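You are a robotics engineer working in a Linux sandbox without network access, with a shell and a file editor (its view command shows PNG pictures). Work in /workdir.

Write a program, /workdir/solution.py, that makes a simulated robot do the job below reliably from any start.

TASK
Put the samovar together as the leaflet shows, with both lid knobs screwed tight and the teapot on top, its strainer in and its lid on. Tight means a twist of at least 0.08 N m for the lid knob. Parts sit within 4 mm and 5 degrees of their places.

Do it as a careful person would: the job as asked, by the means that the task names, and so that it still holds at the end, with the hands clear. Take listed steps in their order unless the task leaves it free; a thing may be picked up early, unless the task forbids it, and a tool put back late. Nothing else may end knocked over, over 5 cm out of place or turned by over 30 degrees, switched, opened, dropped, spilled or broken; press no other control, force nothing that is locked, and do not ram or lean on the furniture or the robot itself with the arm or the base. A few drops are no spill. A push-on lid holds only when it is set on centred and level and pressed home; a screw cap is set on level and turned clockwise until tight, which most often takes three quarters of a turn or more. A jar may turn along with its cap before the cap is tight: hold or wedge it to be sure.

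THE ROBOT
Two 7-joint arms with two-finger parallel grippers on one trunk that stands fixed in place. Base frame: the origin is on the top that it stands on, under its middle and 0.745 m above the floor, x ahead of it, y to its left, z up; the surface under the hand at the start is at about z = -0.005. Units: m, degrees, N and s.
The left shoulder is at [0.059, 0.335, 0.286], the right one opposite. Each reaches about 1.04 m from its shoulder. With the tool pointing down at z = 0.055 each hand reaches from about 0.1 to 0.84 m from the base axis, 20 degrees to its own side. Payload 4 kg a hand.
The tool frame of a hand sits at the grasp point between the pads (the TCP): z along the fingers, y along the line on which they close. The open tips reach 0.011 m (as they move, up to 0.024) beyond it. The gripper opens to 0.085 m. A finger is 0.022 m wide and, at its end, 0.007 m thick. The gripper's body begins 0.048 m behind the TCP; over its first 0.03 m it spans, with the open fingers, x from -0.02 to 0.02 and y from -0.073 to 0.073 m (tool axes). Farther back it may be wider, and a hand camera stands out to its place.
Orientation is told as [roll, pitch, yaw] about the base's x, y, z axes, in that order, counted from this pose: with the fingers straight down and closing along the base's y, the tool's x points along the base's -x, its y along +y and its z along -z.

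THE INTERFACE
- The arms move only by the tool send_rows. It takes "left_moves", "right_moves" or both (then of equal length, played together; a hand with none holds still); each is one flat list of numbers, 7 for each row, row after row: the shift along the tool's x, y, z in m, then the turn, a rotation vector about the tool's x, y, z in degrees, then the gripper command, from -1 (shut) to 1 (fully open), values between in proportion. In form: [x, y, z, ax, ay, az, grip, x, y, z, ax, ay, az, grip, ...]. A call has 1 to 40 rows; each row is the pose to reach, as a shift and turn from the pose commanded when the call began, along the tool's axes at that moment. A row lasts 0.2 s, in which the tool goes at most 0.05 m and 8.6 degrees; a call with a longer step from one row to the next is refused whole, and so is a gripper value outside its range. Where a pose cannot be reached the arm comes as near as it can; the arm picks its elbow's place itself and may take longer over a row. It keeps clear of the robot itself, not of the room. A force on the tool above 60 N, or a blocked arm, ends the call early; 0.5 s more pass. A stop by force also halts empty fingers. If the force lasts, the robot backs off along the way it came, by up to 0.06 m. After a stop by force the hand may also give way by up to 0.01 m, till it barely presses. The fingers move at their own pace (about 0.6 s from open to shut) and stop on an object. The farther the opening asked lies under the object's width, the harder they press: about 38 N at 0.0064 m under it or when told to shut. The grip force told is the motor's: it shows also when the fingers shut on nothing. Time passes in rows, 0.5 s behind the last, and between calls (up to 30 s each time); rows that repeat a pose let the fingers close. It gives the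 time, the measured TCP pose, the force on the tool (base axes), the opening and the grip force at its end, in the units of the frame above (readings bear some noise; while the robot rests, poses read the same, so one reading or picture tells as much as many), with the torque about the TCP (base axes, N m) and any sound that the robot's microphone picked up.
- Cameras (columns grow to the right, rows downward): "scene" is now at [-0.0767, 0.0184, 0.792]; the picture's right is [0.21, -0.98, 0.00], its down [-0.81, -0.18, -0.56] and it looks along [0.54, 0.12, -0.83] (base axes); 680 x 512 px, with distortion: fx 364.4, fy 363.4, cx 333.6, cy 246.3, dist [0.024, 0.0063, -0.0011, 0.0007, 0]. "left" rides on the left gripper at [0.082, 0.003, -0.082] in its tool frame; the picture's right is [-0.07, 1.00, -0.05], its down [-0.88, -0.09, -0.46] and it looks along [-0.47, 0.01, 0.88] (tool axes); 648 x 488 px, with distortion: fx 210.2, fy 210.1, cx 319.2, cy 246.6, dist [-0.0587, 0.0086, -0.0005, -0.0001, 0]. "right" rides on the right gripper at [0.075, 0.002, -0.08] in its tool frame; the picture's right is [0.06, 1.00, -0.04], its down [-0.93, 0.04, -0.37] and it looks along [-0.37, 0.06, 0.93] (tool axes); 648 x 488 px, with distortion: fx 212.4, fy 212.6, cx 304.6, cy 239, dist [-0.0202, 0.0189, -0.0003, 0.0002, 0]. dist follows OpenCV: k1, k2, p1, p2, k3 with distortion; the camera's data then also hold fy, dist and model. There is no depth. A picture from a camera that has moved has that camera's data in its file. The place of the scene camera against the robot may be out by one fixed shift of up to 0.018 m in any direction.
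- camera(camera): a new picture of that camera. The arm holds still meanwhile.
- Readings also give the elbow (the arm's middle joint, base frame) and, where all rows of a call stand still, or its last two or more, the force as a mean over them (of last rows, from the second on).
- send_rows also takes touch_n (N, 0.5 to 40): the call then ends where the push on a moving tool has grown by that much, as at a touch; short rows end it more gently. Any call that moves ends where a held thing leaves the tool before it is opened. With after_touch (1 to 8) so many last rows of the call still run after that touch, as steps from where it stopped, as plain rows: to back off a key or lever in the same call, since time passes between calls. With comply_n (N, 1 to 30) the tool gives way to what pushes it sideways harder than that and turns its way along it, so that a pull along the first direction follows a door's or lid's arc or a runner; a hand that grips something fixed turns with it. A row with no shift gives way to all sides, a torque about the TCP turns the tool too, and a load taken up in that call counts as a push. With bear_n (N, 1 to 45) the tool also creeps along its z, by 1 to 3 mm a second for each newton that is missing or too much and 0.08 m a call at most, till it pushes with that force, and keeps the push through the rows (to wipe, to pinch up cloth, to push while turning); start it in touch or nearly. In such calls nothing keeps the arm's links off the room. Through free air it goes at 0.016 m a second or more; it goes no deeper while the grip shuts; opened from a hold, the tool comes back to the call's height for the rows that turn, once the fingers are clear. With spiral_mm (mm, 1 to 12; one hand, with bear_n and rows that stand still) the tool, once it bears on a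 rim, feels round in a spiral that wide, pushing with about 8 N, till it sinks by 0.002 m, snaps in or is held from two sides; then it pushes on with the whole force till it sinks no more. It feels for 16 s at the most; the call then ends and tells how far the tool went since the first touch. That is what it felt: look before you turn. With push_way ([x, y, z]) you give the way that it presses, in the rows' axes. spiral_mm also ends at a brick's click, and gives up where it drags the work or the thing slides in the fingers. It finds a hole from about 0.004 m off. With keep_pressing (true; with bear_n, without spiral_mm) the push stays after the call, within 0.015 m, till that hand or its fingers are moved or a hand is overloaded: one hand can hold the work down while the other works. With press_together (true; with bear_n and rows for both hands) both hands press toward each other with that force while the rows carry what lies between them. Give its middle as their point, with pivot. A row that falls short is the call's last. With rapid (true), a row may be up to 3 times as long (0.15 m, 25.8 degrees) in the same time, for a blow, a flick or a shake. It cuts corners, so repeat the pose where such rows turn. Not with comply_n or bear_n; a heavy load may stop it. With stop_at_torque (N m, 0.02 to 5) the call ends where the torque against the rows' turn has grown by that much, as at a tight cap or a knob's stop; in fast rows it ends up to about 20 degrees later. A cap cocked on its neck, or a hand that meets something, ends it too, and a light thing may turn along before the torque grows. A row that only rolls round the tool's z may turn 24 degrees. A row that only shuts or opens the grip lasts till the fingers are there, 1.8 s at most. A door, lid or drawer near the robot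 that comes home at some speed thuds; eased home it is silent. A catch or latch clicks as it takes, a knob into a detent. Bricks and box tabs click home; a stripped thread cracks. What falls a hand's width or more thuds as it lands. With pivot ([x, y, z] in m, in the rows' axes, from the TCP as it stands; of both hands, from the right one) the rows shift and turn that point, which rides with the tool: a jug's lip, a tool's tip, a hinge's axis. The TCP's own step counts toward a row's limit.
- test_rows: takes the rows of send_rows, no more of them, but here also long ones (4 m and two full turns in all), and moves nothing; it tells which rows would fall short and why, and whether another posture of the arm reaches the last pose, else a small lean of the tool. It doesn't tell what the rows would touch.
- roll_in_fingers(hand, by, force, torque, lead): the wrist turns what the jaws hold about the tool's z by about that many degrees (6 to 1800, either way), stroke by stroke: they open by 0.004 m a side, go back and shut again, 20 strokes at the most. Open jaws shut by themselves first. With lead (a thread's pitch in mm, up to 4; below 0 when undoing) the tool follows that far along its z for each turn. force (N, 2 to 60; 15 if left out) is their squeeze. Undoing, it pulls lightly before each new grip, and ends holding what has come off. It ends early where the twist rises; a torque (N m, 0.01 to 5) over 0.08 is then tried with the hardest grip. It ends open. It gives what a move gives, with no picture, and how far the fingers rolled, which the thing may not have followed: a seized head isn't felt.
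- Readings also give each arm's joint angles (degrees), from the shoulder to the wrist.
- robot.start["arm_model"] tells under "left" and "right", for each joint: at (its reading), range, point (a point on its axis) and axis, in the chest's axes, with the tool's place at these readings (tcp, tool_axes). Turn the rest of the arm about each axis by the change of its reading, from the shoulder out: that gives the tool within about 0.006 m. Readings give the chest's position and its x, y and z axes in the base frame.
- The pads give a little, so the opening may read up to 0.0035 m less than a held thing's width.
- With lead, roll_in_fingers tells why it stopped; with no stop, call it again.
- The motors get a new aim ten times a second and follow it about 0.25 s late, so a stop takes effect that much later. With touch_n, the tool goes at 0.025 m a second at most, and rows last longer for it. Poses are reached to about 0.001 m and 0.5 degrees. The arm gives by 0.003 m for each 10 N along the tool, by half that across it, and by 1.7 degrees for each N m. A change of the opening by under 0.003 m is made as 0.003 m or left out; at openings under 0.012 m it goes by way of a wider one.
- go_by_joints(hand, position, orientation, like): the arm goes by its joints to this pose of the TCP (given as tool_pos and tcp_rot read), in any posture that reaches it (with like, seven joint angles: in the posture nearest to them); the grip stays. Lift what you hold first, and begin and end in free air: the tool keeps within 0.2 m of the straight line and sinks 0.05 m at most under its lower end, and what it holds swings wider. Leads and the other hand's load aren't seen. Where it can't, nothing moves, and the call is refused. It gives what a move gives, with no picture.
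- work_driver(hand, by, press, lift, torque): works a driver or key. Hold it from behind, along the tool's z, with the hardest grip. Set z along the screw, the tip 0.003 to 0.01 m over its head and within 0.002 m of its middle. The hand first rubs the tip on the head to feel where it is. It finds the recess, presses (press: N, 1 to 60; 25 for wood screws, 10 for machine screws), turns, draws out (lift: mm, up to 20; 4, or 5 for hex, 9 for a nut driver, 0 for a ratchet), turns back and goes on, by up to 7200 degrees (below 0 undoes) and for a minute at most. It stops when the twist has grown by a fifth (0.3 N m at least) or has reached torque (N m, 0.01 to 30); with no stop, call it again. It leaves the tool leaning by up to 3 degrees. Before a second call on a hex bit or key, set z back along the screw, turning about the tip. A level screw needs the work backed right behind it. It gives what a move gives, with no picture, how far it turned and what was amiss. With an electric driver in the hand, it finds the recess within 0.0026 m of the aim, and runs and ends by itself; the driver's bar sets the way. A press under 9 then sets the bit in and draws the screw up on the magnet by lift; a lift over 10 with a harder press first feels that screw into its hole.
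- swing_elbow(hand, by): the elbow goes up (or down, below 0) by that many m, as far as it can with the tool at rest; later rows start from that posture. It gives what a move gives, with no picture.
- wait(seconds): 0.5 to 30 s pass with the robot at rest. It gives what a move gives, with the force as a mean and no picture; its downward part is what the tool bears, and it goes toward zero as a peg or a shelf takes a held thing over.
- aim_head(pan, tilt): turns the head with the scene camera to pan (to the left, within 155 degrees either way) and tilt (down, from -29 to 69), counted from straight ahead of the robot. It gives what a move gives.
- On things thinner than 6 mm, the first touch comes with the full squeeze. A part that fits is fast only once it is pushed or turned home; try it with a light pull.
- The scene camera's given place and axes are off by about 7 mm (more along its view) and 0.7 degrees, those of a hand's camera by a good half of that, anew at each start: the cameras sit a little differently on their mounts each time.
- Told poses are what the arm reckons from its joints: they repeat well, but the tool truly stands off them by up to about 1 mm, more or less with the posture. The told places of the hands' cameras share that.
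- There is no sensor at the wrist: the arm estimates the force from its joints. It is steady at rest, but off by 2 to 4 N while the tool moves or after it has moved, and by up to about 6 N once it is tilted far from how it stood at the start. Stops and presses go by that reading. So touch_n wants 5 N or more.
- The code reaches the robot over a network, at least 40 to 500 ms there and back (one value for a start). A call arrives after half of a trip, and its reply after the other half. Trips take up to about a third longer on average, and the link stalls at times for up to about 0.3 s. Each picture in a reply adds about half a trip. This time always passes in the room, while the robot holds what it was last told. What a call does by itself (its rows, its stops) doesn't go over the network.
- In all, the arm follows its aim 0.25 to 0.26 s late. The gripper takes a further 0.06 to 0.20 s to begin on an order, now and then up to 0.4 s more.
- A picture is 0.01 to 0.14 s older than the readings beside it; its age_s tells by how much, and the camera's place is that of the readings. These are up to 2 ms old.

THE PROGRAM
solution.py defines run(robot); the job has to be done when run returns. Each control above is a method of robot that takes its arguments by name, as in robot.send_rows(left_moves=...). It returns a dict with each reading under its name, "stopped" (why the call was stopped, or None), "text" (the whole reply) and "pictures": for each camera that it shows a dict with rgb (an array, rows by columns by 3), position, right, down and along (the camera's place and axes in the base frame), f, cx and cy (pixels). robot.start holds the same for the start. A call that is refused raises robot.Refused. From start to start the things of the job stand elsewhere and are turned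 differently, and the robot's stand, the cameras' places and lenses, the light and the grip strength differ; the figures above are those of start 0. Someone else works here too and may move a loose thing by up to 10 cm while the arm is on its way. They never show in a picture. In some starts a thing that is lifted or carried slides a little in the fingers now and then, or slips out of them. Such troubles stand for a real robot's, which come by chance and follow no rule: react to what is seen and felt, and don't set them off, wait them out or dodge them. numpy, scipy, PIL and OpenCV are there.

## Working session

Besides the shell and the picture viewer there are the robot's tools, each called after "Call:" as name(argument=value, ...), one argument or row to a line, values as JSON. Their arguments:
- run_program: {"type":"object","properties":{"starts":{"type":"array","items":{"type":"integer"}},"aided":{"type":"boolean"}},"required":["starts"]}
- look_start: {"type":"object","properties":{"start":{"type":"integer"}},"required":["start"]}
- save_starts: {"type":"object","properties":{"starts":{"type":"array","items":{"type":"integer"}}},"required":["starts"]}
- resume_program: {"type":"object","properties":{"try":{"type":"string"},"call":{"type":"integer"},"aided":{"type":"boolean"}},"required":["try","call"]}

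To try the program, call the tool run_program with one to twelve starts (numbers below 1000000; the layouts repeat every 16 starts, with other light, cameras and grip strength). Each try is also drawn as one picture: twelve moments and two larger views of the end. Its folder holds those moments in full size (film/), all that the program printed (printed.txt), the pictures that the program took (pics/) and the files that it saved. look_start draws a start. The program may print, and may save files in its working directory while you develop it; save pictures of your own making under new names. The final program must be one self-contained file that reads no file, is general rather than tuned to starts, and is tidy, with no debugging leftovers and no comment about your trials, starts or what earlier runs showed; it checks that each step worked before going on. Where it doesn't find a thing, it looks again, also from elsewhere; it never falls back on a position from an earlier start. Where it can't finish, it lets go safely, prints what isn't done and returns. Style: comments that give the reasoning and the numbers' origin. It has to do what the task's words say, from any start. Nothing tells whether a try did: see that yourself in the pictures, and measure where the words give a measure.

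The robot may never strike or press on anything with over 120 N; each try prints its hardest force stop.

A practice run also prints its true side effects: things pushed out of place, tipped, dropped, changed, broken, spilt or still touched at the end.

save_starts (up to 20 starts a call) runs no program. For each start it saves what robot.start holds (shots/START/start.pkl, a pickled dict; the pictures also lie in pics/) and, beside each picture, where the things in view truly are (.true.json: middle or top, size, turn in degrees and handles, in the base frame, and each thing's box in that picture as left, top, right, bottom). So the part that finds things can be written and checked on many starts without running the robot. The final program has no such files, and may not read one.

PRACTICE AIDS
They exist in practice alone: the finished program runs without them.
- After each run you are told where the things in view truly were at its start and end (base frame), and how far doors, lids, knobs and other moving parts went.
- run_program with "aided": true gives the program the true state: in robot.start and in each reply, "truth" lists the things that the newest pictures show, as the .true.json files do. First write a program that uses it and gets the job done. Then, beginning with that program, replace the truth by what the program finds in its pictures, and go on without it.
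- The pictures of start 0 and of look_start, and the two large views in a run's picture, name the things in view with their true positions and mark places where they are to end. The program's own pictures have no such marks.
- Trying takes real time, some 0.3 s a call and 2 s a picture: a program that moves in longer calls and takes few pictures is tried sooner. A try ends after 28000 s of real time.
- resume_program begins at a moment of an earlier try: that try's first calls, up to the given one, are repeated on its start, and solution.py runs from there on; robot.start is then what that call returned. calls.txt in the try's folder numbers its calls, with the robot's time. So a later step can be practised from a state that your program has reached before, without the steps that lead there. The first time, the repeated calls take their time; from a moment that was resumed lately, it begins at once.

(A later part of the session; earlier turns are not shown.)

```bash
cd /workdir && ls && wc -l src/*.py && ls runs | tail -15 && cat dev/lg.sh
```

```text
data
dev
log.txt
pics
replies.pkl
runs
shots
solution.py
src
start0
tmp
   164 src/10_geometry.py
   232 src/15_arm.py
    87 src/20_shapes.py
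   160 src/25_parts.py
   239 src/40_views.py
   130 src/50_finding.py
   171 src/60_scene.py
   163 src/70_planning.py
   590 src/80_job.py
  1936 total
024_start253
024_start255
025_start300
026_start256
026_start257
026_start258
026_start259
026_start260
026_start262
026_start263
026_start264
026_start266
026_start267
026_start270
026_start271
#!/bin/bash
# lg.sh RUN FROM TO
awk -v a=$2 -v b=$3 '$1+0>=a && $1+0<=b' runs/$1/log.txt | grep -v " level \|REF\|PRINT\|== adv\|advance .*TROUBLE\|prepare .*TROUBLE\|recover\|study_seat\|still_there .* True\|^      " | sed -E 's/^ *([0-9]+) +[0-9.]+ /\1 /; s/ q\[.*//; s/; the commanded.*//; s/  +/ /g' | cut -c1-150
```

```bash
cd /workdir && cat src/80_job.py | head -420
```

```text
# --------------------------------------------------------------------------------------
# The job
# --------------------------------------------------------------------------------------

# base: what a part sits on. place: where its foot belongs in that one's frame. depth: how far it goes in or over.
# mate: the small feature that takes it, if there is one.
Seat = collections.namedtuple("Seat", "base place depth mate", defaults=[None])

ON_SEAT = 0.008  # no part can lie still this near to its place without being on its seat
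SLIDE = 0.008  # a held thing may have slid down this far without being seen to
PITCH = 0.001  # of the studs' thread
THREAD = 0.003  # a knob slips 8 mm over its stud, and is tight after this much more
STROKE = 110  # the last joint goes this far either way in a free stroke


def seats_of(scene):
    """The leaflet's steps, in its order."""
    return {scene.tap: Seat(scene.body, (0, -0.1213, 0.073), 0.02, SOCKET),
            scene.lid: Seat(scene.body, (0, 0, 0.153), 0.007),
            **{knob: Seat(scene.lid, (x, 0, 0.01), 0.012, stud) for knob, (x, stud) in zip(scene.knobs, STUDS)},
            scene.crown: Seat(scene.lid, (0, 0, 0.01), 0.026),
            scene.teapot: Seat(scene.crown, (0, 0, 0.034), 0.016),
            scene.strainer: Seat(scene.teapot, (0, 0, 0.042), 0.03),
            scene.teapot_lid: Seat(scene.strainer, (0, 0, 0.0315), 0.007)}


class Job:
    """Puts the samovar together."""

    def __init__(self, robot):
        self.robot = robot
        self.arms = [Arm(robot, "left"), Arm(robot, "right")]
        self.mounts = dict.fromkeys(("left", "right", "scene"), shift())
        self.scene = None
        self.seats = {}  # by part, in the leaflet's order
        self.built = []  # the parts that are on the samovar
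        self.tight = set()  # the knobs that have been felt to come tight
        self.goes = collections.Counter()  # how often each part has been set on
        self.busy = None  # the arm that is not parked
        self.studied = None  # the arm and the mate for which the samovar was last measured
        # Wide views come from these sides in turn: the camera's lean, its bearing and its roll.
        self.sides = collections.deque([(18, 180, 0), (22, 90, -80), (12, 180, 140), (22, -90, 80), (18, 0, 0)])

    # ---- Moving and looking ----

    def obstacles(self, arm):
        if self.scene is None:  # nothing on the table is higher than the leaflet
            return Solids(arm.neighbour + self.fixtures() + [box((-2, 2), (-2, 2), (-0.1, 0.28))])
        return Solids(arm.neighbour + self.scene.floor() + self.scene.obstacles(arm.held))

    def fixtures(self):
        """The robot's own arm bases, and the head's post with its foot."""
        solids = [box((-0.15, 0.02), (-0.06, 0.06), (-0.1, 1)), box((-0.15, 0.09), (-0.06, 0.06), (-0.1, 0.14))]
        for x, y, z in (arm.shoulder for arm in self.arms):
            solids += [cylinder(0.048, -0.1, z, x, y), cylinder(0.085, z - 0.09, z + 0.06, x, y),
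                       box((x - 0.057, x + 0.057), (y - 0.057, y + 0.057), (-0.1, 0.004))]
        return solids

    def travel(self, arm, goal, opening=None):
        """Moves one arm through free air; the other waits at its side."""
        if self.busy not in (None, arm):
            self.park(self.busy)
        self.busy = arm
        arm.neighbour, = (other.solids() for other in self.arms if other is not arm)
        solids = self.obstacles(arm)
        if abs(wrap(arm.joints[0] * arm.signs[0] - arm.posture(arm.aim)[0])) > 60:
            # While the upper arm is near upright, the first and third joints can wind up against each other.
            q = np.clip(arm.posture(shift(z=max(0.42 - arm.aim[2, 3], 0)) @ arm.aim), JOINTS_LOW, JOINTS_HIGH)
            arm.travel(arm.pose_at(q), solids)
            arm.command("go_by_joints", position=arm.reply[arm.name + "_tool_pos"],
                        orientation=arm.reply[arm.name + "_tcp_rot"], like=(q * arm.signs).tolist())
        arm.travel(goal, solids, opening)

    def park(self, arm):
        side = np.sign(arm.shoulder[1])
        self.travel(arm, shift(0.36, 0.64 * side, 0.4) @ turn(z=180 + 45 * side) @ FINGERS_DOWN, OPEN)
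        self.busy = None
        for one, other in itertools.permutations(self.arms):
            one.neighbour = other.solids()

    def handiest(self, place):
        """The arm that has a place nearest to the middle of its reach; in doubt the one at work."""
        return min(self.arms, key=lambda arm: abs(math.dist(place, arm.shoulder) - 0.55) - 0.15 * (arm is self.busy))

    def look(self, arm=None):
        camera = arm.name if arm else "scene"
        picture = self.robot.camera(camera=camera)["pictures"][camera]
        return View(camera, picture, self.mounts[camera], *((arm.pose, arm.opening) if arm else ()))

    def overlook(self, arm, targets):
        """Wide views from 0.44 m, each from another side and with the camera rolled another way."""
        views = []
        for target, (lean, bearing, roll) in zip(targets, self.sides):
            out = (target - arm.shoulder) * [1, 1, 0]
            way = (turn(z=heading(out) + bearing) @ turn(y=lean))[:3, 2]
            # The part of the picture that the fingers leave free lies about 16 degrees off the tool's axis.
            tool = swing(UP, way) @ turn(z=heading(out) + 180 + roll) @ FINGERS_DOWN @ turn(y=16)
            for pull in np.arange(0, 0.4, 0.03) * np.sign(np.linalg.norm(out) - 0.42):  # toward the mid reach
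                tool[:3, 3] = target - pull * unit(out) + 0.44 * way - tool[:3, :3] @ EYE
                tool[2, 3] = max(tool[2, 3], 0.325)
                if arm.ease(tool) > 3 and arm.gap(tool, hand_points(OPEN), self.obstacles(arm)) > 0.01:
                    if attempt(self.travel, arm, tool, OPEN):  # the other views can do without this one
                        views.append(self.look(arm))
                    break
        return views

    def survey(self, board):
        """Views of the whole board from the head and from both hands."""
        views = []
        for arm in self.arms:
            views += self.overlook(arm, carry(board, np.outer([-0.25, -0.08, 0, 0.08, 0.25], [1, 0, 0])))
        self.park(self.arms[-1])
        return views + [self.look()]

    def get_bearings(self):
        """Finds the board, sets the cameras right by it, and finds the things."""
        for arm in self.arms:
            self.park(arm)
        for pan in (None, 0, 30, -30):
            if pan is not None:
                self.robot.aim_head(pan=pan, tilt=55)
            board = find_board(self.look())
            if board is None:
                continue
            views = self.survey(board)
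            try:
                board, self.mounts = calibrate(views, board)
            except Trouble as trouble:
                print(f"Looking again: {trouble}.")
                continue
            scene = Scene(board, views, self.fixtures())
            scene.take_stock(views)
            if scene.body.pose is not None:
                break
        else:
            raise Trouble("the board with the samovar's body was not found")
        self.scene, self.seats = scene, seats_of(scene)

    def seek(self, thing):
        """Looks for a missing thing from new sides: round where it was, then under the samovar and everywhere."""
        scene, views = self.scene, []
        self.sides.rotate(2)
        if len(thing.misses) == 1:
            last = thing.misses[0] * [1, 1, 0]
            views += self.overlook(self.handiest(last), [last] * 4) + [self.look()]
            scene.review(views)
            if scene.search(thing, views, last, (0.2, 0.2)):
                return
        if thing.misses and thing is not scene.body:
            for place in carry(scene.body.pose, circle(0.05, 0.025, 5)):
                views += self.close_views(self.handiest(place), place, 0.28, 1)
        views += self.survey(scene.board)
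        scene.review(views)
        # Where it was found before and was not, there is something that only looks like it.
        if not scene.search(thing, views, None, (0.68, 0.45), thing.misses[1:], 0.25):
            del thing.misses[1:]
            raise Trouble(f"the {thing.kind.name} was not found")

    def close_views(self, arm, target, back, count, *without):
        views = []
        for tool in vantages(self.scene, arm, target, back, count + 2, self.scene.others(*without)):
            if len(views) < count and attempt(self.travel, arm, tool, OPEN):
                views.append(self.look(arm))
        return views

    def study(self, arm, thing):
        """Measures a loose thing from close by, with the arm that is to take it: each arm errs in its own way."""
        views = self.close_views(arm, thing.middle, 0.06 + 0.6 * thing.kind.radius, 2, thing)
        if not (views and (self.scene.pin_down(thing, views) or self.scene.pin_askew(thing, views))):
            raise thing.lost()
        thing.views, thing.misses = views, []
        if thing.kind is KNOB and np.linalg.norm(self.offset(thing)) < ON_SEAT:  # lifted, it might take the lid along
            self.count_on(thing)

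    def study_seat(self, arm, part):
        """Measures the samovar from round the place where a part is to go."""
        scene, seat = self.scene, self.seats[part]
        target = self.due(part)[:3, 3] + UP * seat.depth
        back = 0.12 if seat.base is scene.body else 0.05 if seat.mate else 0.07
        views = self.close_views(arm, target + 0.002 * UP, back, 3 if seat.mate else 2, part)
        self.refit(views)
        if seat.mate:
            seat.base.pose = fit(views, seat.mate, seat.base.pose, shift(*target), MATE, scene.others(), 0.002)
        self.studied = arm, seat.mate

    def inspect(self, arm, part):
        """Measures a part that has been set on. One that hangs askew or stands beside its seat is loose again.

        A free fit always does a little better than a level one, by up to 0.04; it has to do better than that
        to be believed. A knob is too round to show a tilt at all, and its stud keeps it upright.
        """
        scene, kind = self.scene, part.kind
        back = 0.12 if self.seats[part].base is scene.body else 0.07
        views = self.close_views(arm, carry(self.due(part), 2 * kind.middle), back, 2, part)
        self.refit(views, part)
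        if not (scene.pin_askew(part, views) or part in self.tight):
            raise part.lost()
        part.views, self.studied = views, (arm, None)
        free = part.pose
        raised = kind is not KNOB and max(self.offset(part)[2] / 0.003, tilt_of(free) / 4) > self.leeway(part)
        if raised:
            score = functools.partial(likeness, views, kind.shape, others=scene.others(part))
            raised = not self.level(part, views) or score(free) > score(part.pose) + 0.05
        else:
            self.level(part, views)
        if part not in self.tight and (raised or np.linalg.norm(self.offset(part)) > ON_SEAT):
            part.pose = free
            self.built.remove(part)
            raise Trouble(f"the {kind.name} hangs askew")
        self.turn_lid_by_knobs()

    def refit(self, views, *without):
        """Fits the samovar again, from the bottom up."""
        if not views:
            raise Trouble("the hand gets no view of the samovar")
        body = self.scene.body
        if not self.level(body, views):
            raise body.lost()
        for part in self.built:
            if part not in without:
                self.level(part, views)
        self.turn_lid_by_knobs()

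    def level(self, thing, views):
        """Fits a thing that is known to sit level on its seat; what it bears moves along. Tells whether it shows."""
        shape, others = thing.kind.shape, self.scene.others(thing)
        height = (self.due(thing) if thing in self.seats else self.scene.board)[2, 3]
        pose = moved_to(levelled(thing.pose), (*thing.middle[:2], height))
        for reach in (0.008, 0.003) if thing.kind is BODY else (0.004,):
            pose = fit(views, shape, pose, shift(*thing.middle), SEATED, others, reach)
        if likeness(views, shape, pose, others) < 0.4:
            return False
        riders = [thing]
        for part in self.built:
            if self.seats[part].base in riders:
                riders.append(part)
                part.pose = shift(*(pose[:3, 3] - thing.middle)[:2]) @ part.pose
        thing.pose = pose
        return True

    def turn_lid_by_knobs(self):
        """Once a knob is on, it shows the lid's turn better than the studs do."""
        lid = self.scene.lid
        ways = [(knob.middle - lid.middle) * self.seats[knob].place[0] for knob in self.tight if knob.views]
        if ways:
            lid.pose = lid.pose @ turn(z=wrap(heading(sum(ways)) - heading(lid.pose[:, 0])))

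    # ---- Planning ----

    def due(self, part):
        """Where a part belongs: level on its base, and turned as the body is or so that it looks the same."""
        base, place = self.seats[part][:2]
        yaw = heading(self.scene.body.pose[:, 0])
        if part in self.built:
            own = heading(part.pose[:, 0])
            yaw = own + wrap(yaw - own, part.kind.period) if part.kind.period else own
        return shift(*carry(levelled(base.pose), place)) @ turn(z=yaw)

    def offset(self, part):
        """From where a part's middle belongs to where it is."""
        return part.middle - carry(self.due(part), part.kind.middle)

    def count_on(self, part):
        """Counts a part as being on the samovar."""
        self.built = [other for other in self.seats if other is part or other in self.built]

    def leeway(self, part):
        """A part that measures a little off each time it is set on is rather measured amiss than set amiss."""
        return 1 + 0.4 * max(self.goes[part] - 1, 0)

    def sits(self, part):
        """Whether a part has been seen in its place, well within the task's 4 mm and 5 degrees."""
        if part not in self.built or self.scene.body.pose is None:
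            return False
        if any(self.seats[other].base is part and other.kind is not KNOB for other in self.built):
            return True  # it was, before the next part went on top
        if not part.views or part.kind is KNOB:
            return bool(part.views) and part in self.tight
        off = inverse(self.due(part)) @ part.pose
        return max(math.hypot(*off[:2, 3]) / 0.0033, abs(heading(off[:, 0])) / 2.7) < self.leeway(part)

    def next_move(self, part):
        """Plans a part's next move, and tells whether it ends on the samovar.

        A part that cannot go straight to its seat is first stood on the board; one that is upside down
        is laid on its side before that. The hand leans 45 degrees one way to take it and the other to leave it.
        """
        scene, kind = self.scene, part.kind
        arms = [(arm, 8 * (arm is self.busy)) for arm in self.arms]
        goals, grasps = [(self.due(part), 0)], kind.grips
        plan = best_plan(scene, arms, part, part.pose, goals, grasps)
        if plan:
            return plan, True
        places, known = free_places(scene, self.arms, part), []
        for rest in kind.rests:
            stops = [place @ turn(z=yaw) @ rest for place in places
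                     for yaw in range(0, 360 if 5 < tilt_of(rest) < 175 else kind.period or 1, 45)]
            onward = [best_plan(scene, arms, part, stop, goals, grasps) for stop in stops]
            stops = [(stop, plan.worth - 150) for stop, plan in zip(stops, onward) if plan]  # no move is worth more
            plan = best_plan(scene, arms, part, part.pose, stops, kind.all_grips)
            if plan:
                return plan, False
            known += sorted(stops, key=lambda stop: -stop[1])[:24 if kind.period else 6]
            goals, grasps = known, kind.all_grips
        for slide in free_slides(scene, part) if part not in scene.samovar() else ():
            if best_plan(scene, arms, part, shift(*slide) @ part.pose, known, grasps):
                push = push_for(scene, self.arms, part, slide)
                if push:
                    return push, False
        return None, False

    def prepare(self, part):
        """Plans a part's next move on what the arm that makes it has measured itself."""
        for _ in range(6):
            plan, last = self.next_move(part)
            arm = plan.arm if plan else self.handiest(part.middle)
            if plan and last and part not in self.built and self.studied != (arm, self.seats[part].mate):
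                self.study_seat(arm, part)
            elif not part.views or plan and part.views[0].camera != arm.name:
                (self.inspect if part in self.built else self.study)(arm, part)
            else:
                break
        if not plan:
            part.views = []
            raise Trouble(f"no hand can take the {part.kind.name} where it lies")
        return plan, last

    # ---- Handling ----

    def feel(self, arm, tool, step, force):
        """Moves straight to a pose, or to the first touch on the way. Tells whether it touched."""
        stopped = arm.play(between(arm.aim, tool, step), touch_n=force)
        if stopped and "force" not in stopped:
            raise Trouble(f"the {arm.name} arm stopped: {stopped}")
        return bool(stopped)

    def confirm(self, arm, thing):
        """Makes sure with one more picture that a thing is still where it was measured."""
        if not still_there(self.look(arm), thing, self.scene.others(thing)):
            raise Trouble(f"the {thing.kind.name} has shifted") if thing in self.built else thing.lost()

    def close_on(self, arm, thing, grasp):
        arm.grip(0)
        if abs(arm.opening - grasp.width) > 0.0035:
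            raise Trouble(f"the fingers shut to {arm.opening * 1000:.0f} mm on the {thing.kind.name}")

    def pick(self, arm, thing, grasp, centred):
        """Takes hold of a thing. If it has to be `centred`, it is first pinched crosswise."""
        scene, tool, opening = self.scene, thing.pose @ grasp.pose, grasp.width + GAPE
        first = tool
        if centred:
            solids = Solids(scene.obstacles(thing)), Solids(scene.floor())
            worths = {side: comfort(arm, tool[None] @ turn(z=side))[0]
                      + min(room(arm, tool @ turn(z=side * k), grasp.width, GAPE, *solids) for k in (0.3, 0.6, 1))
                      for side in (-90, 90)}
            if max(worths.values()) > -math.inf:
                first = tool @ turn(z=max(worths, key=worths.get))
        thing.views = []
        thing.tries.append((arm, tool))
        self.travel(arm, first @ shift(z=-BACK), opening)
        self.confirm(arm, thing)
        arm.width = opening - LOOSE
        if self.feel(arm, first, 0.005, 10):
            raise Trouble(f"the fingers met something on their way to the {thing.kind.name}")
        self.confirm(arm, thing)
        if first is not tool:
            self.close_on(arm, thing, grasp)
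            arm.grip(grasp.width + LOOSE)
            arm.go(tool)
        self.close_on(arm, thing, grasp)
        # The pads centre and align the thing; in their own plane it stays where it was.
        x, _, z = carry(inverse(arm.pose), tool[:3, 3]) * [first is tool, 0, 1]
        arm.held, arm.hold, arm.width = thing, shift(x, 0, z) @ inverse(grasp.pose), arm.opening
        arm.source = self.way_out(arm), tool

    def push(self, thing, arm, first, last):
        """Pushes a thing along with the shut fingers, as far as it goes easily."""
        thing.views = []
        self.travel(arm, first @ shift(z=-BACK), 0)
        if not self.feel(arm, first, 0.005, 10):
            self.feel(arm, last, 0.003, 10)
            arm.go(between(arm.aim, first, 0.012)[0])
        arm.go(arm.aim @ shift(z=-BACK), 0.012)

    def way_out(self, arm):
        """Where the held thing is free: straight above, or else back along the fingers, from under an overhang."""
        solids, points = self.obstacles(arm), arm.points()
        for back in (0, 0.03, 0.06, 0.09, 0.12):
            tool = shift(z=0.006 if back else LIFT) @ arm.aim @ shift(z=-back)
            if all(arm.gap(shift(z=up) @ tool, points, solids) > 0.005 for up in (0, 0.03, 0.06, 0.09)):
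                return tool
        return shift(z=LIFT) @ arm.aim

    def bring(self, arm, tool):
        """Lifts the held thing and brings the tool to a pose."""
        arm.go(self.way_out(arm), 0.012)
        self.travel(arm, tool)

    def check_hold(self, arm):
        """Sees how the thing now sits in the fingers; it may have slid on the way."""
        view, thing = self.look(arm), arm.held
        shape, pads = thing.kind.shape, arm.pose @ shift(z=0.015)
        kept = fit([view], shape, arm.pose @ arm.hold, pads, PINCHED, (), 0.002)
        slid = fit([view], shape, fit([view], shape, kept, pads, SLID, (), 0.008), pads, SLID, (), 0.003)
        pose = max(kept, slid, key=lambda pose: likeness([view], shape, pose) + 0.12 * (pose is kept))
        if abs(arm.opening - arm.width) > 0.0035 or likeness([view], shape, pose) < 0.3:
            raise Trouble(f"the {thing.kind.name} does not sit in the fingers as it should")
        arm.hold = inverse(arm.pose) @ pose
        return view

    def lower(self, arm, goal, height):
        """Lowers the held thing from a height to its goal, by touch. Gives how far short of it it stopped."""
        tool = goal @ inverse(arm.hold)
        arm.go(shift(z=height) @ tool, 0.003)
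        tool = shift(*(arm.aim - arm.pose)[:2, 3]) @ tool  # friction keeps the arm up to 1 mm off its aim
        arm.go(shift(z=height - 0.001) @ tool)
        self.feel(arm, shift(z=-0.0015) @ tool, 0.002, 6)
        return (arm.pose @ arm.hold)[2, 3] - goal[2, 3]

    def let_go(self, arm):
```

```bash
cd /workdir && sed -n 420,600p src/80_job.py
```

```text
    def let_go(self, arm):
        """Opens the fingers and draws them back."""
        if arm.held:
            arm.held.pose, arm.held = arm.pose @ arm.hold, None
        width, arm.width = arm.width, None
        arm.grip(width + LOOSE)
        arm.go(arm.aim @ shift(z=-BACK), 0.012)

    def set_down(self, arm, goal):
        """Sets the held thing down on the board."""
        self.bring(arm, shift(z=2 * SLIDE) @ goal @ inverse(arm.hold))
        self.check_hold(arm)
        if self.lower(arm, goal, SLIDE) > SLIDE:
            raise Trouble(f"the {arm.held.kind.name} met something over the board")
        self.let_go(arm)

    def seat(self, arm, goal):
        """Sets the held part on the samovar. Where it stops on a rim, it is lifted and tried a little aside."""
        scene, part = self.scene, arm.held
        depth = self.seats[part].depth
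        if part.kind is KNOB:
            goal, depth = shift(z=THREAD) @ goal, depth - THREAD
        self.bring(arm, shift(z=depth + 2 * SLIDE) @ goal @ inverse(arm.hold))
        view = self.check_hold(arm)
        if not self.built and not still_there(view, scene.body, [Thing(part.kind, arm.pose @ arm.hold)]):
            raise Trouble("the body has shifted")  # while it is bare, it is a loose thing like the others
        asides = [*circle(0.0009, 0, 6), *circle(0.0017, 0, 12)] if part.kind is KNOB else circle(0.0015, 0, 5)
        for aside in [np.zeros(3), *asides]:
            if self.lower(arm, shift(*aside) @ goal, depth + SLIDE) < 0.004 * self.leeway(part):
                return self.count_on(part)
        raise Trouble(f"the {part.kind.name} does not go down to its seat")

    def run_down(self, arm):
        """Runs the knob between the fingers down to half a turn short of tight, and ends open.

        These strokes keep to one axis. The wrist's own wander by a few mm, and would drag the loose lid along.
        """
        angle, left = arm.posture(arm.aim)[6], 360 * THREAD / PITCH - 180
        middle = arm.aim @ turn(z=-angle)  # with the last joint at 0

        def stroke(begin, end, lead):
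            angles = np.linspace(begin, end, math.ceil(abs(end - begin) / 8.4) + 1)
            return [middle @ shift(z=lead * (a - begin) / 360) @ turn(z=a) for a in angles]

        while left > 30:
            by = np.clip(STROKE - angle, 0, left)
            # Turning back, the joint's own friction shows as up to 0.3 N m.
            left = 0 if arm.play(stroke(angle, angle + by, PITCH), stop_at_torque=0.42) else left - by
            middle = middle @ shift(z=PITCH * by / 360)
            arm.grip(arm.width + LOOSE)
            angle = -STROKE if left > 30 else -80
            arm.play(stroke(heading((inverse(middle) @ arm.aim)[:, 0]), angle, 0))
            if left > 30:
                arm.grip(arm.width - 0.003)

    def screw(self, arm):
        """Screws the knob between the fingers tight.

        The wrist is asked for twice the task's 0.08 N m, since the arm only estimates it.
        """
        knob, arm.held = arm.held, None
        knob.pose = self.due(knob)
        self.run_down(arm)
        if not any("twist" in (arm.command("roll_in_fingers", by=720, force=20, torque=0.16, lead=PITCH * 1000)["stopped"] or "")
                   for _ in range(2)):
            raise Trouble("the knob did not come tight")
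        self.tight.add(knob)
        # The twist turns the loose lid a degree or two. A pinch along its rim draws the knob back in line.
        arm.grip(arm.width + LOOSE)
        lid = self.due(self.scene.lid)
        place = carry(lid, self.seats[knob].place)
        tools = [arm.aim @ turn(z=wrap(heading(arm.aim[:, 0]) - heading(lid[:, 0]) + flip)) for flip in (0, 180)]
        tool = min(tools, key=lambda tool: abs(arm.posture(tool)[6]) + angle_apart(arm.aim, tool))
        arm.go(moved_to(tool, (*place[:2], tool[2, 3])))
        arm.grip(arm.width - 0.002)

    # ---- The steps ----

    def advance(self, part):
        """Makes a part's next move toward its place."""
        body = self.scene.body
        if body.pose is None:
            self.seek(body)
            for other in self.built:
                other.pose, other.views = self.due(other), []
        if part.pose is None:
            self.seek(part)
        if part in self.built and not part.views:
            return self.inspect(self.busy or self.handiest(part.middle), part)
        plan, last = self.prepare(part)
        if isinstance(plan, Push):
            return self.push(part, *plan)
        _, arm, grasp, goal = plan
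        self.pick(arm, part, grasp, last and part.kind is KNOB)
        if not last:
            return self.set_down(arm, goal)
        self.studied = None
        self.goes[part] += 1
        if part not in self.built:
            self.seat(arm, goal)
        elif part.kind is not KNOB:  # it is only a little off, and is set right without leaving its seat
            self.lower(arm, self.due(part), 0.003)
        if part.kind is KNOB:
            self.screw(arm)
        self.let_go(arm)
        for knob in self.tight if part.kind is LID else ():
            knob.pose = self.due(knob)

    def recover(self):
        """After a trouble: gets the hand empty and clear, and notes what has to be looked at again."""
        arm, self.studied = self.busy, None
        self.built = [part for part in self.built if part.pose is not None]
        self.tight &= set(self.built)
        if arm is None or arm.width is None:
            return
        thing = arm.held
        if thing:
            arm.grip(0)
            if arm.opening < 0.002:
                arm.held = arm.width = None
                return self.note_fall(thing, arm.pose @ arm.hold)
            # It is still held, but maybe not as it was: it goes back where it came from, by touch.
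            self.bring(arm, arm.source[0])
            self.feel(arm, arm.source[1], 0.003, 7)
        self.let_go(arm)

    def note_fall(self, thing, pose):
        """A thing has slipped out. From over its seat it may have fallen into it, and it may have hit others."""
        thing.pose = pose
        if math.dist(pose[:2, 3], self.scene.body.pose[:2, 3]) < 0.2:
            for part in self.built:
                part.views = []
        if math.dist(pose[:2, 3], self.due(thing)[:2, 3]) < 0.025:
            thing.pose = moved_to(levelled(pose), self.due(thing)[:3, 3])
            self.count_on(thing)
        else:
            thing.lost()

    def undone(self):
        return [part for part in self.seats if not self.sits(part)]

    def assemble(self):
        """Works on the first part that does not sit, until all do or one has used up its moves."""
        self.get_bearings()
        moves = collections.Counter()
        while self.undone():
            part = self.undone()[0]
            moves[part] += 1
            if moves[part] > 16:
                raise Trouble(f"the {part.kind.name} could not be put in its place")
            if not attempt(self.advance, part) and not any(attempt(self.recover) for _ in range(3)):
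                raise Trouble("the hand could not be got free")


def attempt(step, *arguments):
    """Tells whether a step went through without trouble."""
    try:
        step(*arguments)
    except Trouble as trouble:
        print(f"Trouble: {trouble}.")
        return False
    return True


def run(robot):
    job = Job(robot)
    attempt(job.assemble)
    if job.busy and attempt(job.recover):
        attempt(job.park, job.busy)
    undone = ", ".join(part.kind.name for part in job.undone()) if job.seats else "all steps"
    print(f"Not done: {undone}." if undone else "The samovar is put together.")
```

```bash
cd /workdir && cat src/15_arm.py
```

```text
# --------------------------------------------------------------------------------------
# The arms
# --------------------------------------------------------------------------------------

OPEN = 0.085
LINK = 0.055  # the radius of the arm's long links
EYE = np.array([0.08, 0, -0.08])  # about where a hand's camera sits, in the tool frame
# The joints' working ranges: short of their stops, of a stretched elbow and of a straight wrist.
JOINTS_LOW = np.array([-125, -60, -90, 16, -125, 12, -165])
JOINTS_HIGH = np.array([125, 120, 90, 143, 125, 114, 165])


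def tip_reach(opening):
    """How far the finger tips stand beyond the TCP: 11 mm open, 24 mm shut, on a 57 mm link's arc."""
    return 0.024 - 0.0572 + math.sqrt(0.0572 ** 2 - (min(opening, OPEN) / 2 - 0.006) ** 2)


def finger_solids(opening):
    """Pads, finger backs and links, in the tool frame, as one hand's camera shows the other hand."""
    tip, y = tip_reach(opening), opening / 2
    solids = []
    for side in (-1, 1):
        solids += [box((-0.011, 0.011), (side * y, side * (y + 0.0075)), (tip - 0.038, tip)),
                   box((-0.009, 0.009), (side * (y + 0.007), side * (y + 0.014)), (tip - 0.038, tip - 0.007)),
                   box((-0.015, 0.015), (side * y, side * (y + 0.019)), (tip - 0.045, tip - 0.038)),
                   box((-0.02, 0.02), (side * y, side * (y + 0.032)), (tip - 0.058, tip - 0.046)),
                   box((-0.02, 0.02), (side * y / 2, side * min(y + 0.048, 0.073)), (tip - 0.075, tip - 0.058))]
    return solids + [box((-0.02, 0.02), (-0.07, 0.07), (-0.093, tip - 0.075))]


# The palm, the plug box behind it, the hand camera, the wrist's housing and the wrist.
HAND_SOLIDS = [box((-0.032, 0.032), (-0.04, 0.04), (-0.09, -0.058)),
               cylinder(0.04, -0.15, -0.09),
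               box((-0.054, -0.03), (-0.02, 0.02), (-0.122, -0.082)),
               box((0.064, 0.108), (-0.02, 0.02), (-0.12, -0.077)),
               box((0.04, 0.088), (-0.047, 0.047), (-0.175, -0.135)),
               cylinder(0.042, -0.35, -0.15)]


@functools.lru_cache(maxsize=None)
def hand_points(opening):
    return np.vstack([skin(finger_solids(opening), 0.011), skin(HAND_SOLIDS, 0.025)])


class Arm:
    """One arm: its reach, its readings and its moves."""

    def __init__(self, robot, name):
        self.robot, self.name = robot, name
        model = robot.start["arm_model"][name]
        points = np.array(model["point"])
        self.shoulder = np.array([*points[0, :2], points[1, 2]]) + robot.start["chest position"]
        self.upper = np.linalg.norm(points[3] - points[1])
        self.fore = np.linalg.norm(points[5] - points[3])
        self.hand = np.linalg.norm(points[5] - model["tcp"])
        # The two arms are mirror images: their rolling joints count the other way round.
        self.signs = np.array([-1, 1, 1, 1, 1, 1, 1] if name == "left" else [1, 1, -1, 1, -1, 1, -1])
        self.neighbour = []  # the room that the other arm takes while it waits
        self.asked = OPEN  # the opening last commanded
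        self.held = None  # the thing in the fingers,
        self.hold = None  # its pose in the tool frame,
        self.source = None  # the tool's way back to where they took it,
        self.width = None  # and its width, for as long as the fingers are round it
        self.read(robot.start)
        self.aim = self.pose  # the pose last commanded, from which rows are counted

    def read(self, reply):
        self.reply = reply
        self.pose = shift(*reply[self.name + "_tool_pos"])
        self.pose[:3, :3] = Rotation.from_euler("xyz", reply[self.name + "_tcp_rot"], degrees=True).as_matrix()
        self.pose = self.pose @ FINGERS_DOWN
        self.elbow = np.array(reply[self.name + "_elbow"])
        self.opening = reply[self.name + "_gripper_width"]
        self.joints = np.array(reply[self.name + "_joint angles"])
        return reply

    def posture(self, tool):
        """The joint angles for one pose or many, with the elbow straight up. A wrist out of reach is drawn in."""
        x, y, z = (tool[..., :3, 3] - self.hand * tool[..., :3, 2] - self.shoulder).T
        a, b = self.upper, self.fore
        least, most = (math.cos(math.radians(limit)) for limit in (JOINTS_HIGH[3] + 1, JOINTS_LOW[3] - 1))
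        bend = np.arccos(np.clip((x * x + y * y + z * z - a * a - b * b) / (2 * a * b), least, most))
        ahead, aside = a + b * np.cos(bend), b * np.sin(bend)
        pan = np.arctan2(y, x)
        lean = np.arccos(np.minimum(z / np.hypot(ahead, aside), 1)) - np.arctan2(aside, ahead)
        u, v, w = tool[..., :3, :3].T.swapaxes(0, 1)  # the tool's axes, turned back into the forearm's frame
        u, v = np.cos(pan) * u + np.sin(pan) * v, np.cos(pan) * v - np.sin(pan) * u
        u, w = np.cos(lean + bend) * u - np.sin(lean + bend) * w, np.cos(lean + bend) * w + np.sin(lean + bend) * u
        return np.degrees([pan, lean, 0 * pan, bend, np.arctan2(v[2], u[2]), np.arctan2(np.hypot(u[2], v[2]), w[2]),
                           np.arctan2(-w[1], w[0])]).T

    def pose_at(self, q):
        return (shift(*self.shoulder) @ turn(z=q[0]) @ turn(y=q[1]) @ shift(z=self.upper) @ turn(y=q[3])
                @ shift(z=self.fore) @ turn(z=q[4]) @ turn(y=q[5]) @ shift(z=self.hand) @ turn(z=q[6] + 180))

    def ease(self, tool):
        """Degrees left before the first joint leaves its working range (below 0: out of reach)."""
        q = self.posture(tool)
        return np.minimum(q - JOINTS_LOW, JOINTS_HIGH - q).min(-1)

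    def points(self, opening=None):
        """Points on the hand and on what it holds, in the tool frame."""
        points = hand_points(round(self.opening if opening is None else opening, 3))
        return points if self.held is None else np.vstack([points, carry(self.hold, self.held.kind.skin)])

    def links(self, tool):
        """The shoulder, the elbow and the wrist for a pose, with the elbow straight up."""
        pan, lean = self.posture(tool)[:2]
        elbow = self.shoulder + self.upper * (turn(z=pan) @ turn(y=lean))[:3, 2]
        return np.array([self.shoulder, elbow, carry(tool, -self.hand * UP)])

    def solids(self):
        """The room that the arm takes now. The robot refuses to bring the axes of two links within 0.13 m."""
        solids = placed(self.pose, HAND_SOLIDS + finger_solids(self.opening))
        for end in self.links(self.pose)[::2]:
            solids += placed(shift(*end) @ swing(UP, self.elbow - end),
                             [cylinder(0.14 - LINK, 0, math.dist(end, self.elbow) + 0.09)])
        return solids

    def gap(self, tool, points, solids):
        """How near the solids come to points on the hand, or to the arm from half way up its first link."""
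        shoulder, elbow, wrist = self.links(tool)
        axes = np.vstack([np.linspace((shoulder + elbow) / 2, elbow, 7), np.linspace(elbow, wrist, 9)])
        return min(solids.gap(carry(tool, points)), solids.gaps(axes).min() - LINK)

    def command(self, control, **arguments):
        """Calls a control that moves the arm by itself; later rows count from where it ended."""
        try:
            self.read(getattr(self.robot, control)(hand=self.name, **arguments))
        except self.robot.Refused as refusal:
            raise Trouble(f"{control} was refused: {refusal}") from refusal
        self.aim = self.pose
        return self.reply

    def play(self, poses, opening=None, **options):
        """Sends poses as rows. Returns why the arm was stopped, or None."""
        if opening is not None:
            self.asked = float(np.clip(opening, 0, OPEN))
        poses = list(poses)
        while poses:
            # A call takes 40 rows, and a rotation vector only names turns under half a circle.
            back, rows = inverse(self.aim), []
            while poses and len(rows) < 40 and (not rows or np.linalg.norm(rows[-1][3:6]) < 150):
                self.aim = poses.pop(0)
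                step = back @ self.aim
                rows.append([*step[:3, 3], *turn_of(step), 2 * self.asked / OPEN - 1])
            try:
                self.read(self.robot.send_rows(**{self.name + "_moves": np.ravel(rows).tolist()}, **options))
            except self.robot.Refused as refusal:
                self.aim = inverse(back)
                raise Trouble(f"a move was refused: {refusal}") from refusal
            if self.reply["stopped"] or distance(self.pose, self.aim) > 0.012:
                self.aim = self.pose
                return self.reply["stopped"] or "it fell short"
        return None

    def go(self, tool, step=0.03, opening=None, **options):
        """A straight move through free air."""
        stopped = self.play(between(self.aim, tool, step), opening, **options)
        if stopped:
            raise Trouble(f"the {self.name} arm stopped: {stopped}")

    def grip(self, opening):
        self.play([self.aim] * 2, opening)

    def route(self, goal, solids, points):
        """The lowest way up and across, and then down, that keeps clear of everything: by 25 mm if there is one.

        Across, the joints move evenly, so none meets its stop and an upright load stays upright.
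        Next to its ends the way may be as near to things as the ends are themselves.
        """
        def column(end, last_joint):
            postures = [self.posture(shift(z=z) @ end) for z in np.arange(0, max(0.5 - end[2, 3], 0.01), 0.03)]
            for q in postures:
                q[6] = last_joint + wrap(q[6] - last_joint)
            low, high = np.minimum(JOINTS_LOW, postures[0]), np.maximum(JOINTS_HIGH, postures[0])
            postures = np.clip(postures, low, high)
            return postures, [end] + [self.pose_at(q) for q in postures[1:]]

        def clear(poses, margin):
            return all(self.gap(tool, points, solids)
                       > min(margin, *(gap - 0.003 + 0.1 * distance(tool, end) for end, gap in ends))
                       for tool in poses)

        ends = [(end, self.gap(end, points, solids)) for end in (self.aim, goal)]
        over_start, rise = column(self.aim, self.joints[6] * self.signs[6])
        over_goal, fall = column(goal, self.posture(goal)[6])
        # A longer way passes above the tallest loose part, in case one has been moved unseen. It also keeps the
        # wrist above the shoulder: the elbow swivels down as the hand turns, and has to stay above the leaflet.
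        long = distance(self.aim, goal) > 0.1 or angle_apart(self.aim, goal) > 30
        price = [[k + 20 * (long and (carry(tool, points)[:, 2].min() < 0.09 or self.links(tool)[2, 2] < 0.35))
                  for k, tool in enumerate(poses)] for poses in (rise, fall)]
        # A detour pans the arm toward its own side while the hand turns, away from the other arm.
        for detour, margin in itertools.product((0, 25 * np.sign(self.shoulder[1])), (0.025, 0.012, 0.005)):
            heights = [range(len(list(itertools.takewhile(lambda tool: clear([tool], margin), poses))))
                       for poses in (rise, fall)]
            for i, j in sorted(itertools.product(*heights), key=lambda ij: price[0][ij[0]] + price[1][ij[1]]):
                change = np.abs(over_goal[j] - over_start[i])
                count = math.ceil(max(change[:4].max() / 1.2, change.max() / 2.5, 2 * abs(detour), 1))
                postures = np.linspace(over_start[i], over_goal[j], count + 1)
                postures[:, 0] += detour * np.sin(np.linspace(0, np.pi, count + 1))
                if all(clear(map(self.pose_at, postures[1:-1:stride]), margin) for stride in (7, 1)):  # coarsely first
                    return [*rise[1:i + 1], *map(self.pose_at, postures[1:-1]), fall[j]], fall[j::-1]
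        raise Trouble(f"the {self.name} arm has no free way to {np.round(goal[:3, 3], 2)}")

    def follow(self, way, opening):
        """Goes through poses in as few rows as their limits allow."""
        fine, rows = [self.aim], [self.aim]
        for tool in way:
            fine += between(fine[-1], tool, 0.006, 1.2)
        for tool, following in zip(fine[1:], fine[2:]):
            if distance(rows[-1], following) > 0.04 or angle_apart(rows[-1], following) > 8.4:
                rows.append(tool)
        stopped = self.play(rows[1:] + way[-1:], opening)
        if stopped:
            raise Trouble(f"the {self.name} arm stopped: {stopped}")
        # On long ways the robot's own aim strays by a few mm; its reading is off by up to 1 mm for friction.
        gap = inverse(self.aim) @ self.pose
        self.aim = self.aim @ nudge(0.6 * np.array([*gap[:3, 3], *turn_of(gap)]))

    def travel(self, goal, solids, opening=None):
        """Goes to a pose round whatever stands in the way."""
        if distance(self.pose_at(self.posture(goal)), goal) > 0.005:
            raise Trouble(f"the {self.name} arm does not reach {np.round(goal[:3, 3], 2)}")
        points = self.points() if opening is None else np.vstack([self.points(), self.points(opening)])
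        way, down = self.route(goal, solids, points)
        if self.links(goal)[1, 2] < 0.58:  # far out the elbow comes low, so it is first put up, as it was planned
            self.follow(way, opening)
            way = []
            if self.elbow[2] < self.links(self.aim)[1, 2] - 0.01:
                self.command("swing_elbow", by=0.2)
        self.follow(way + down, opening)
```

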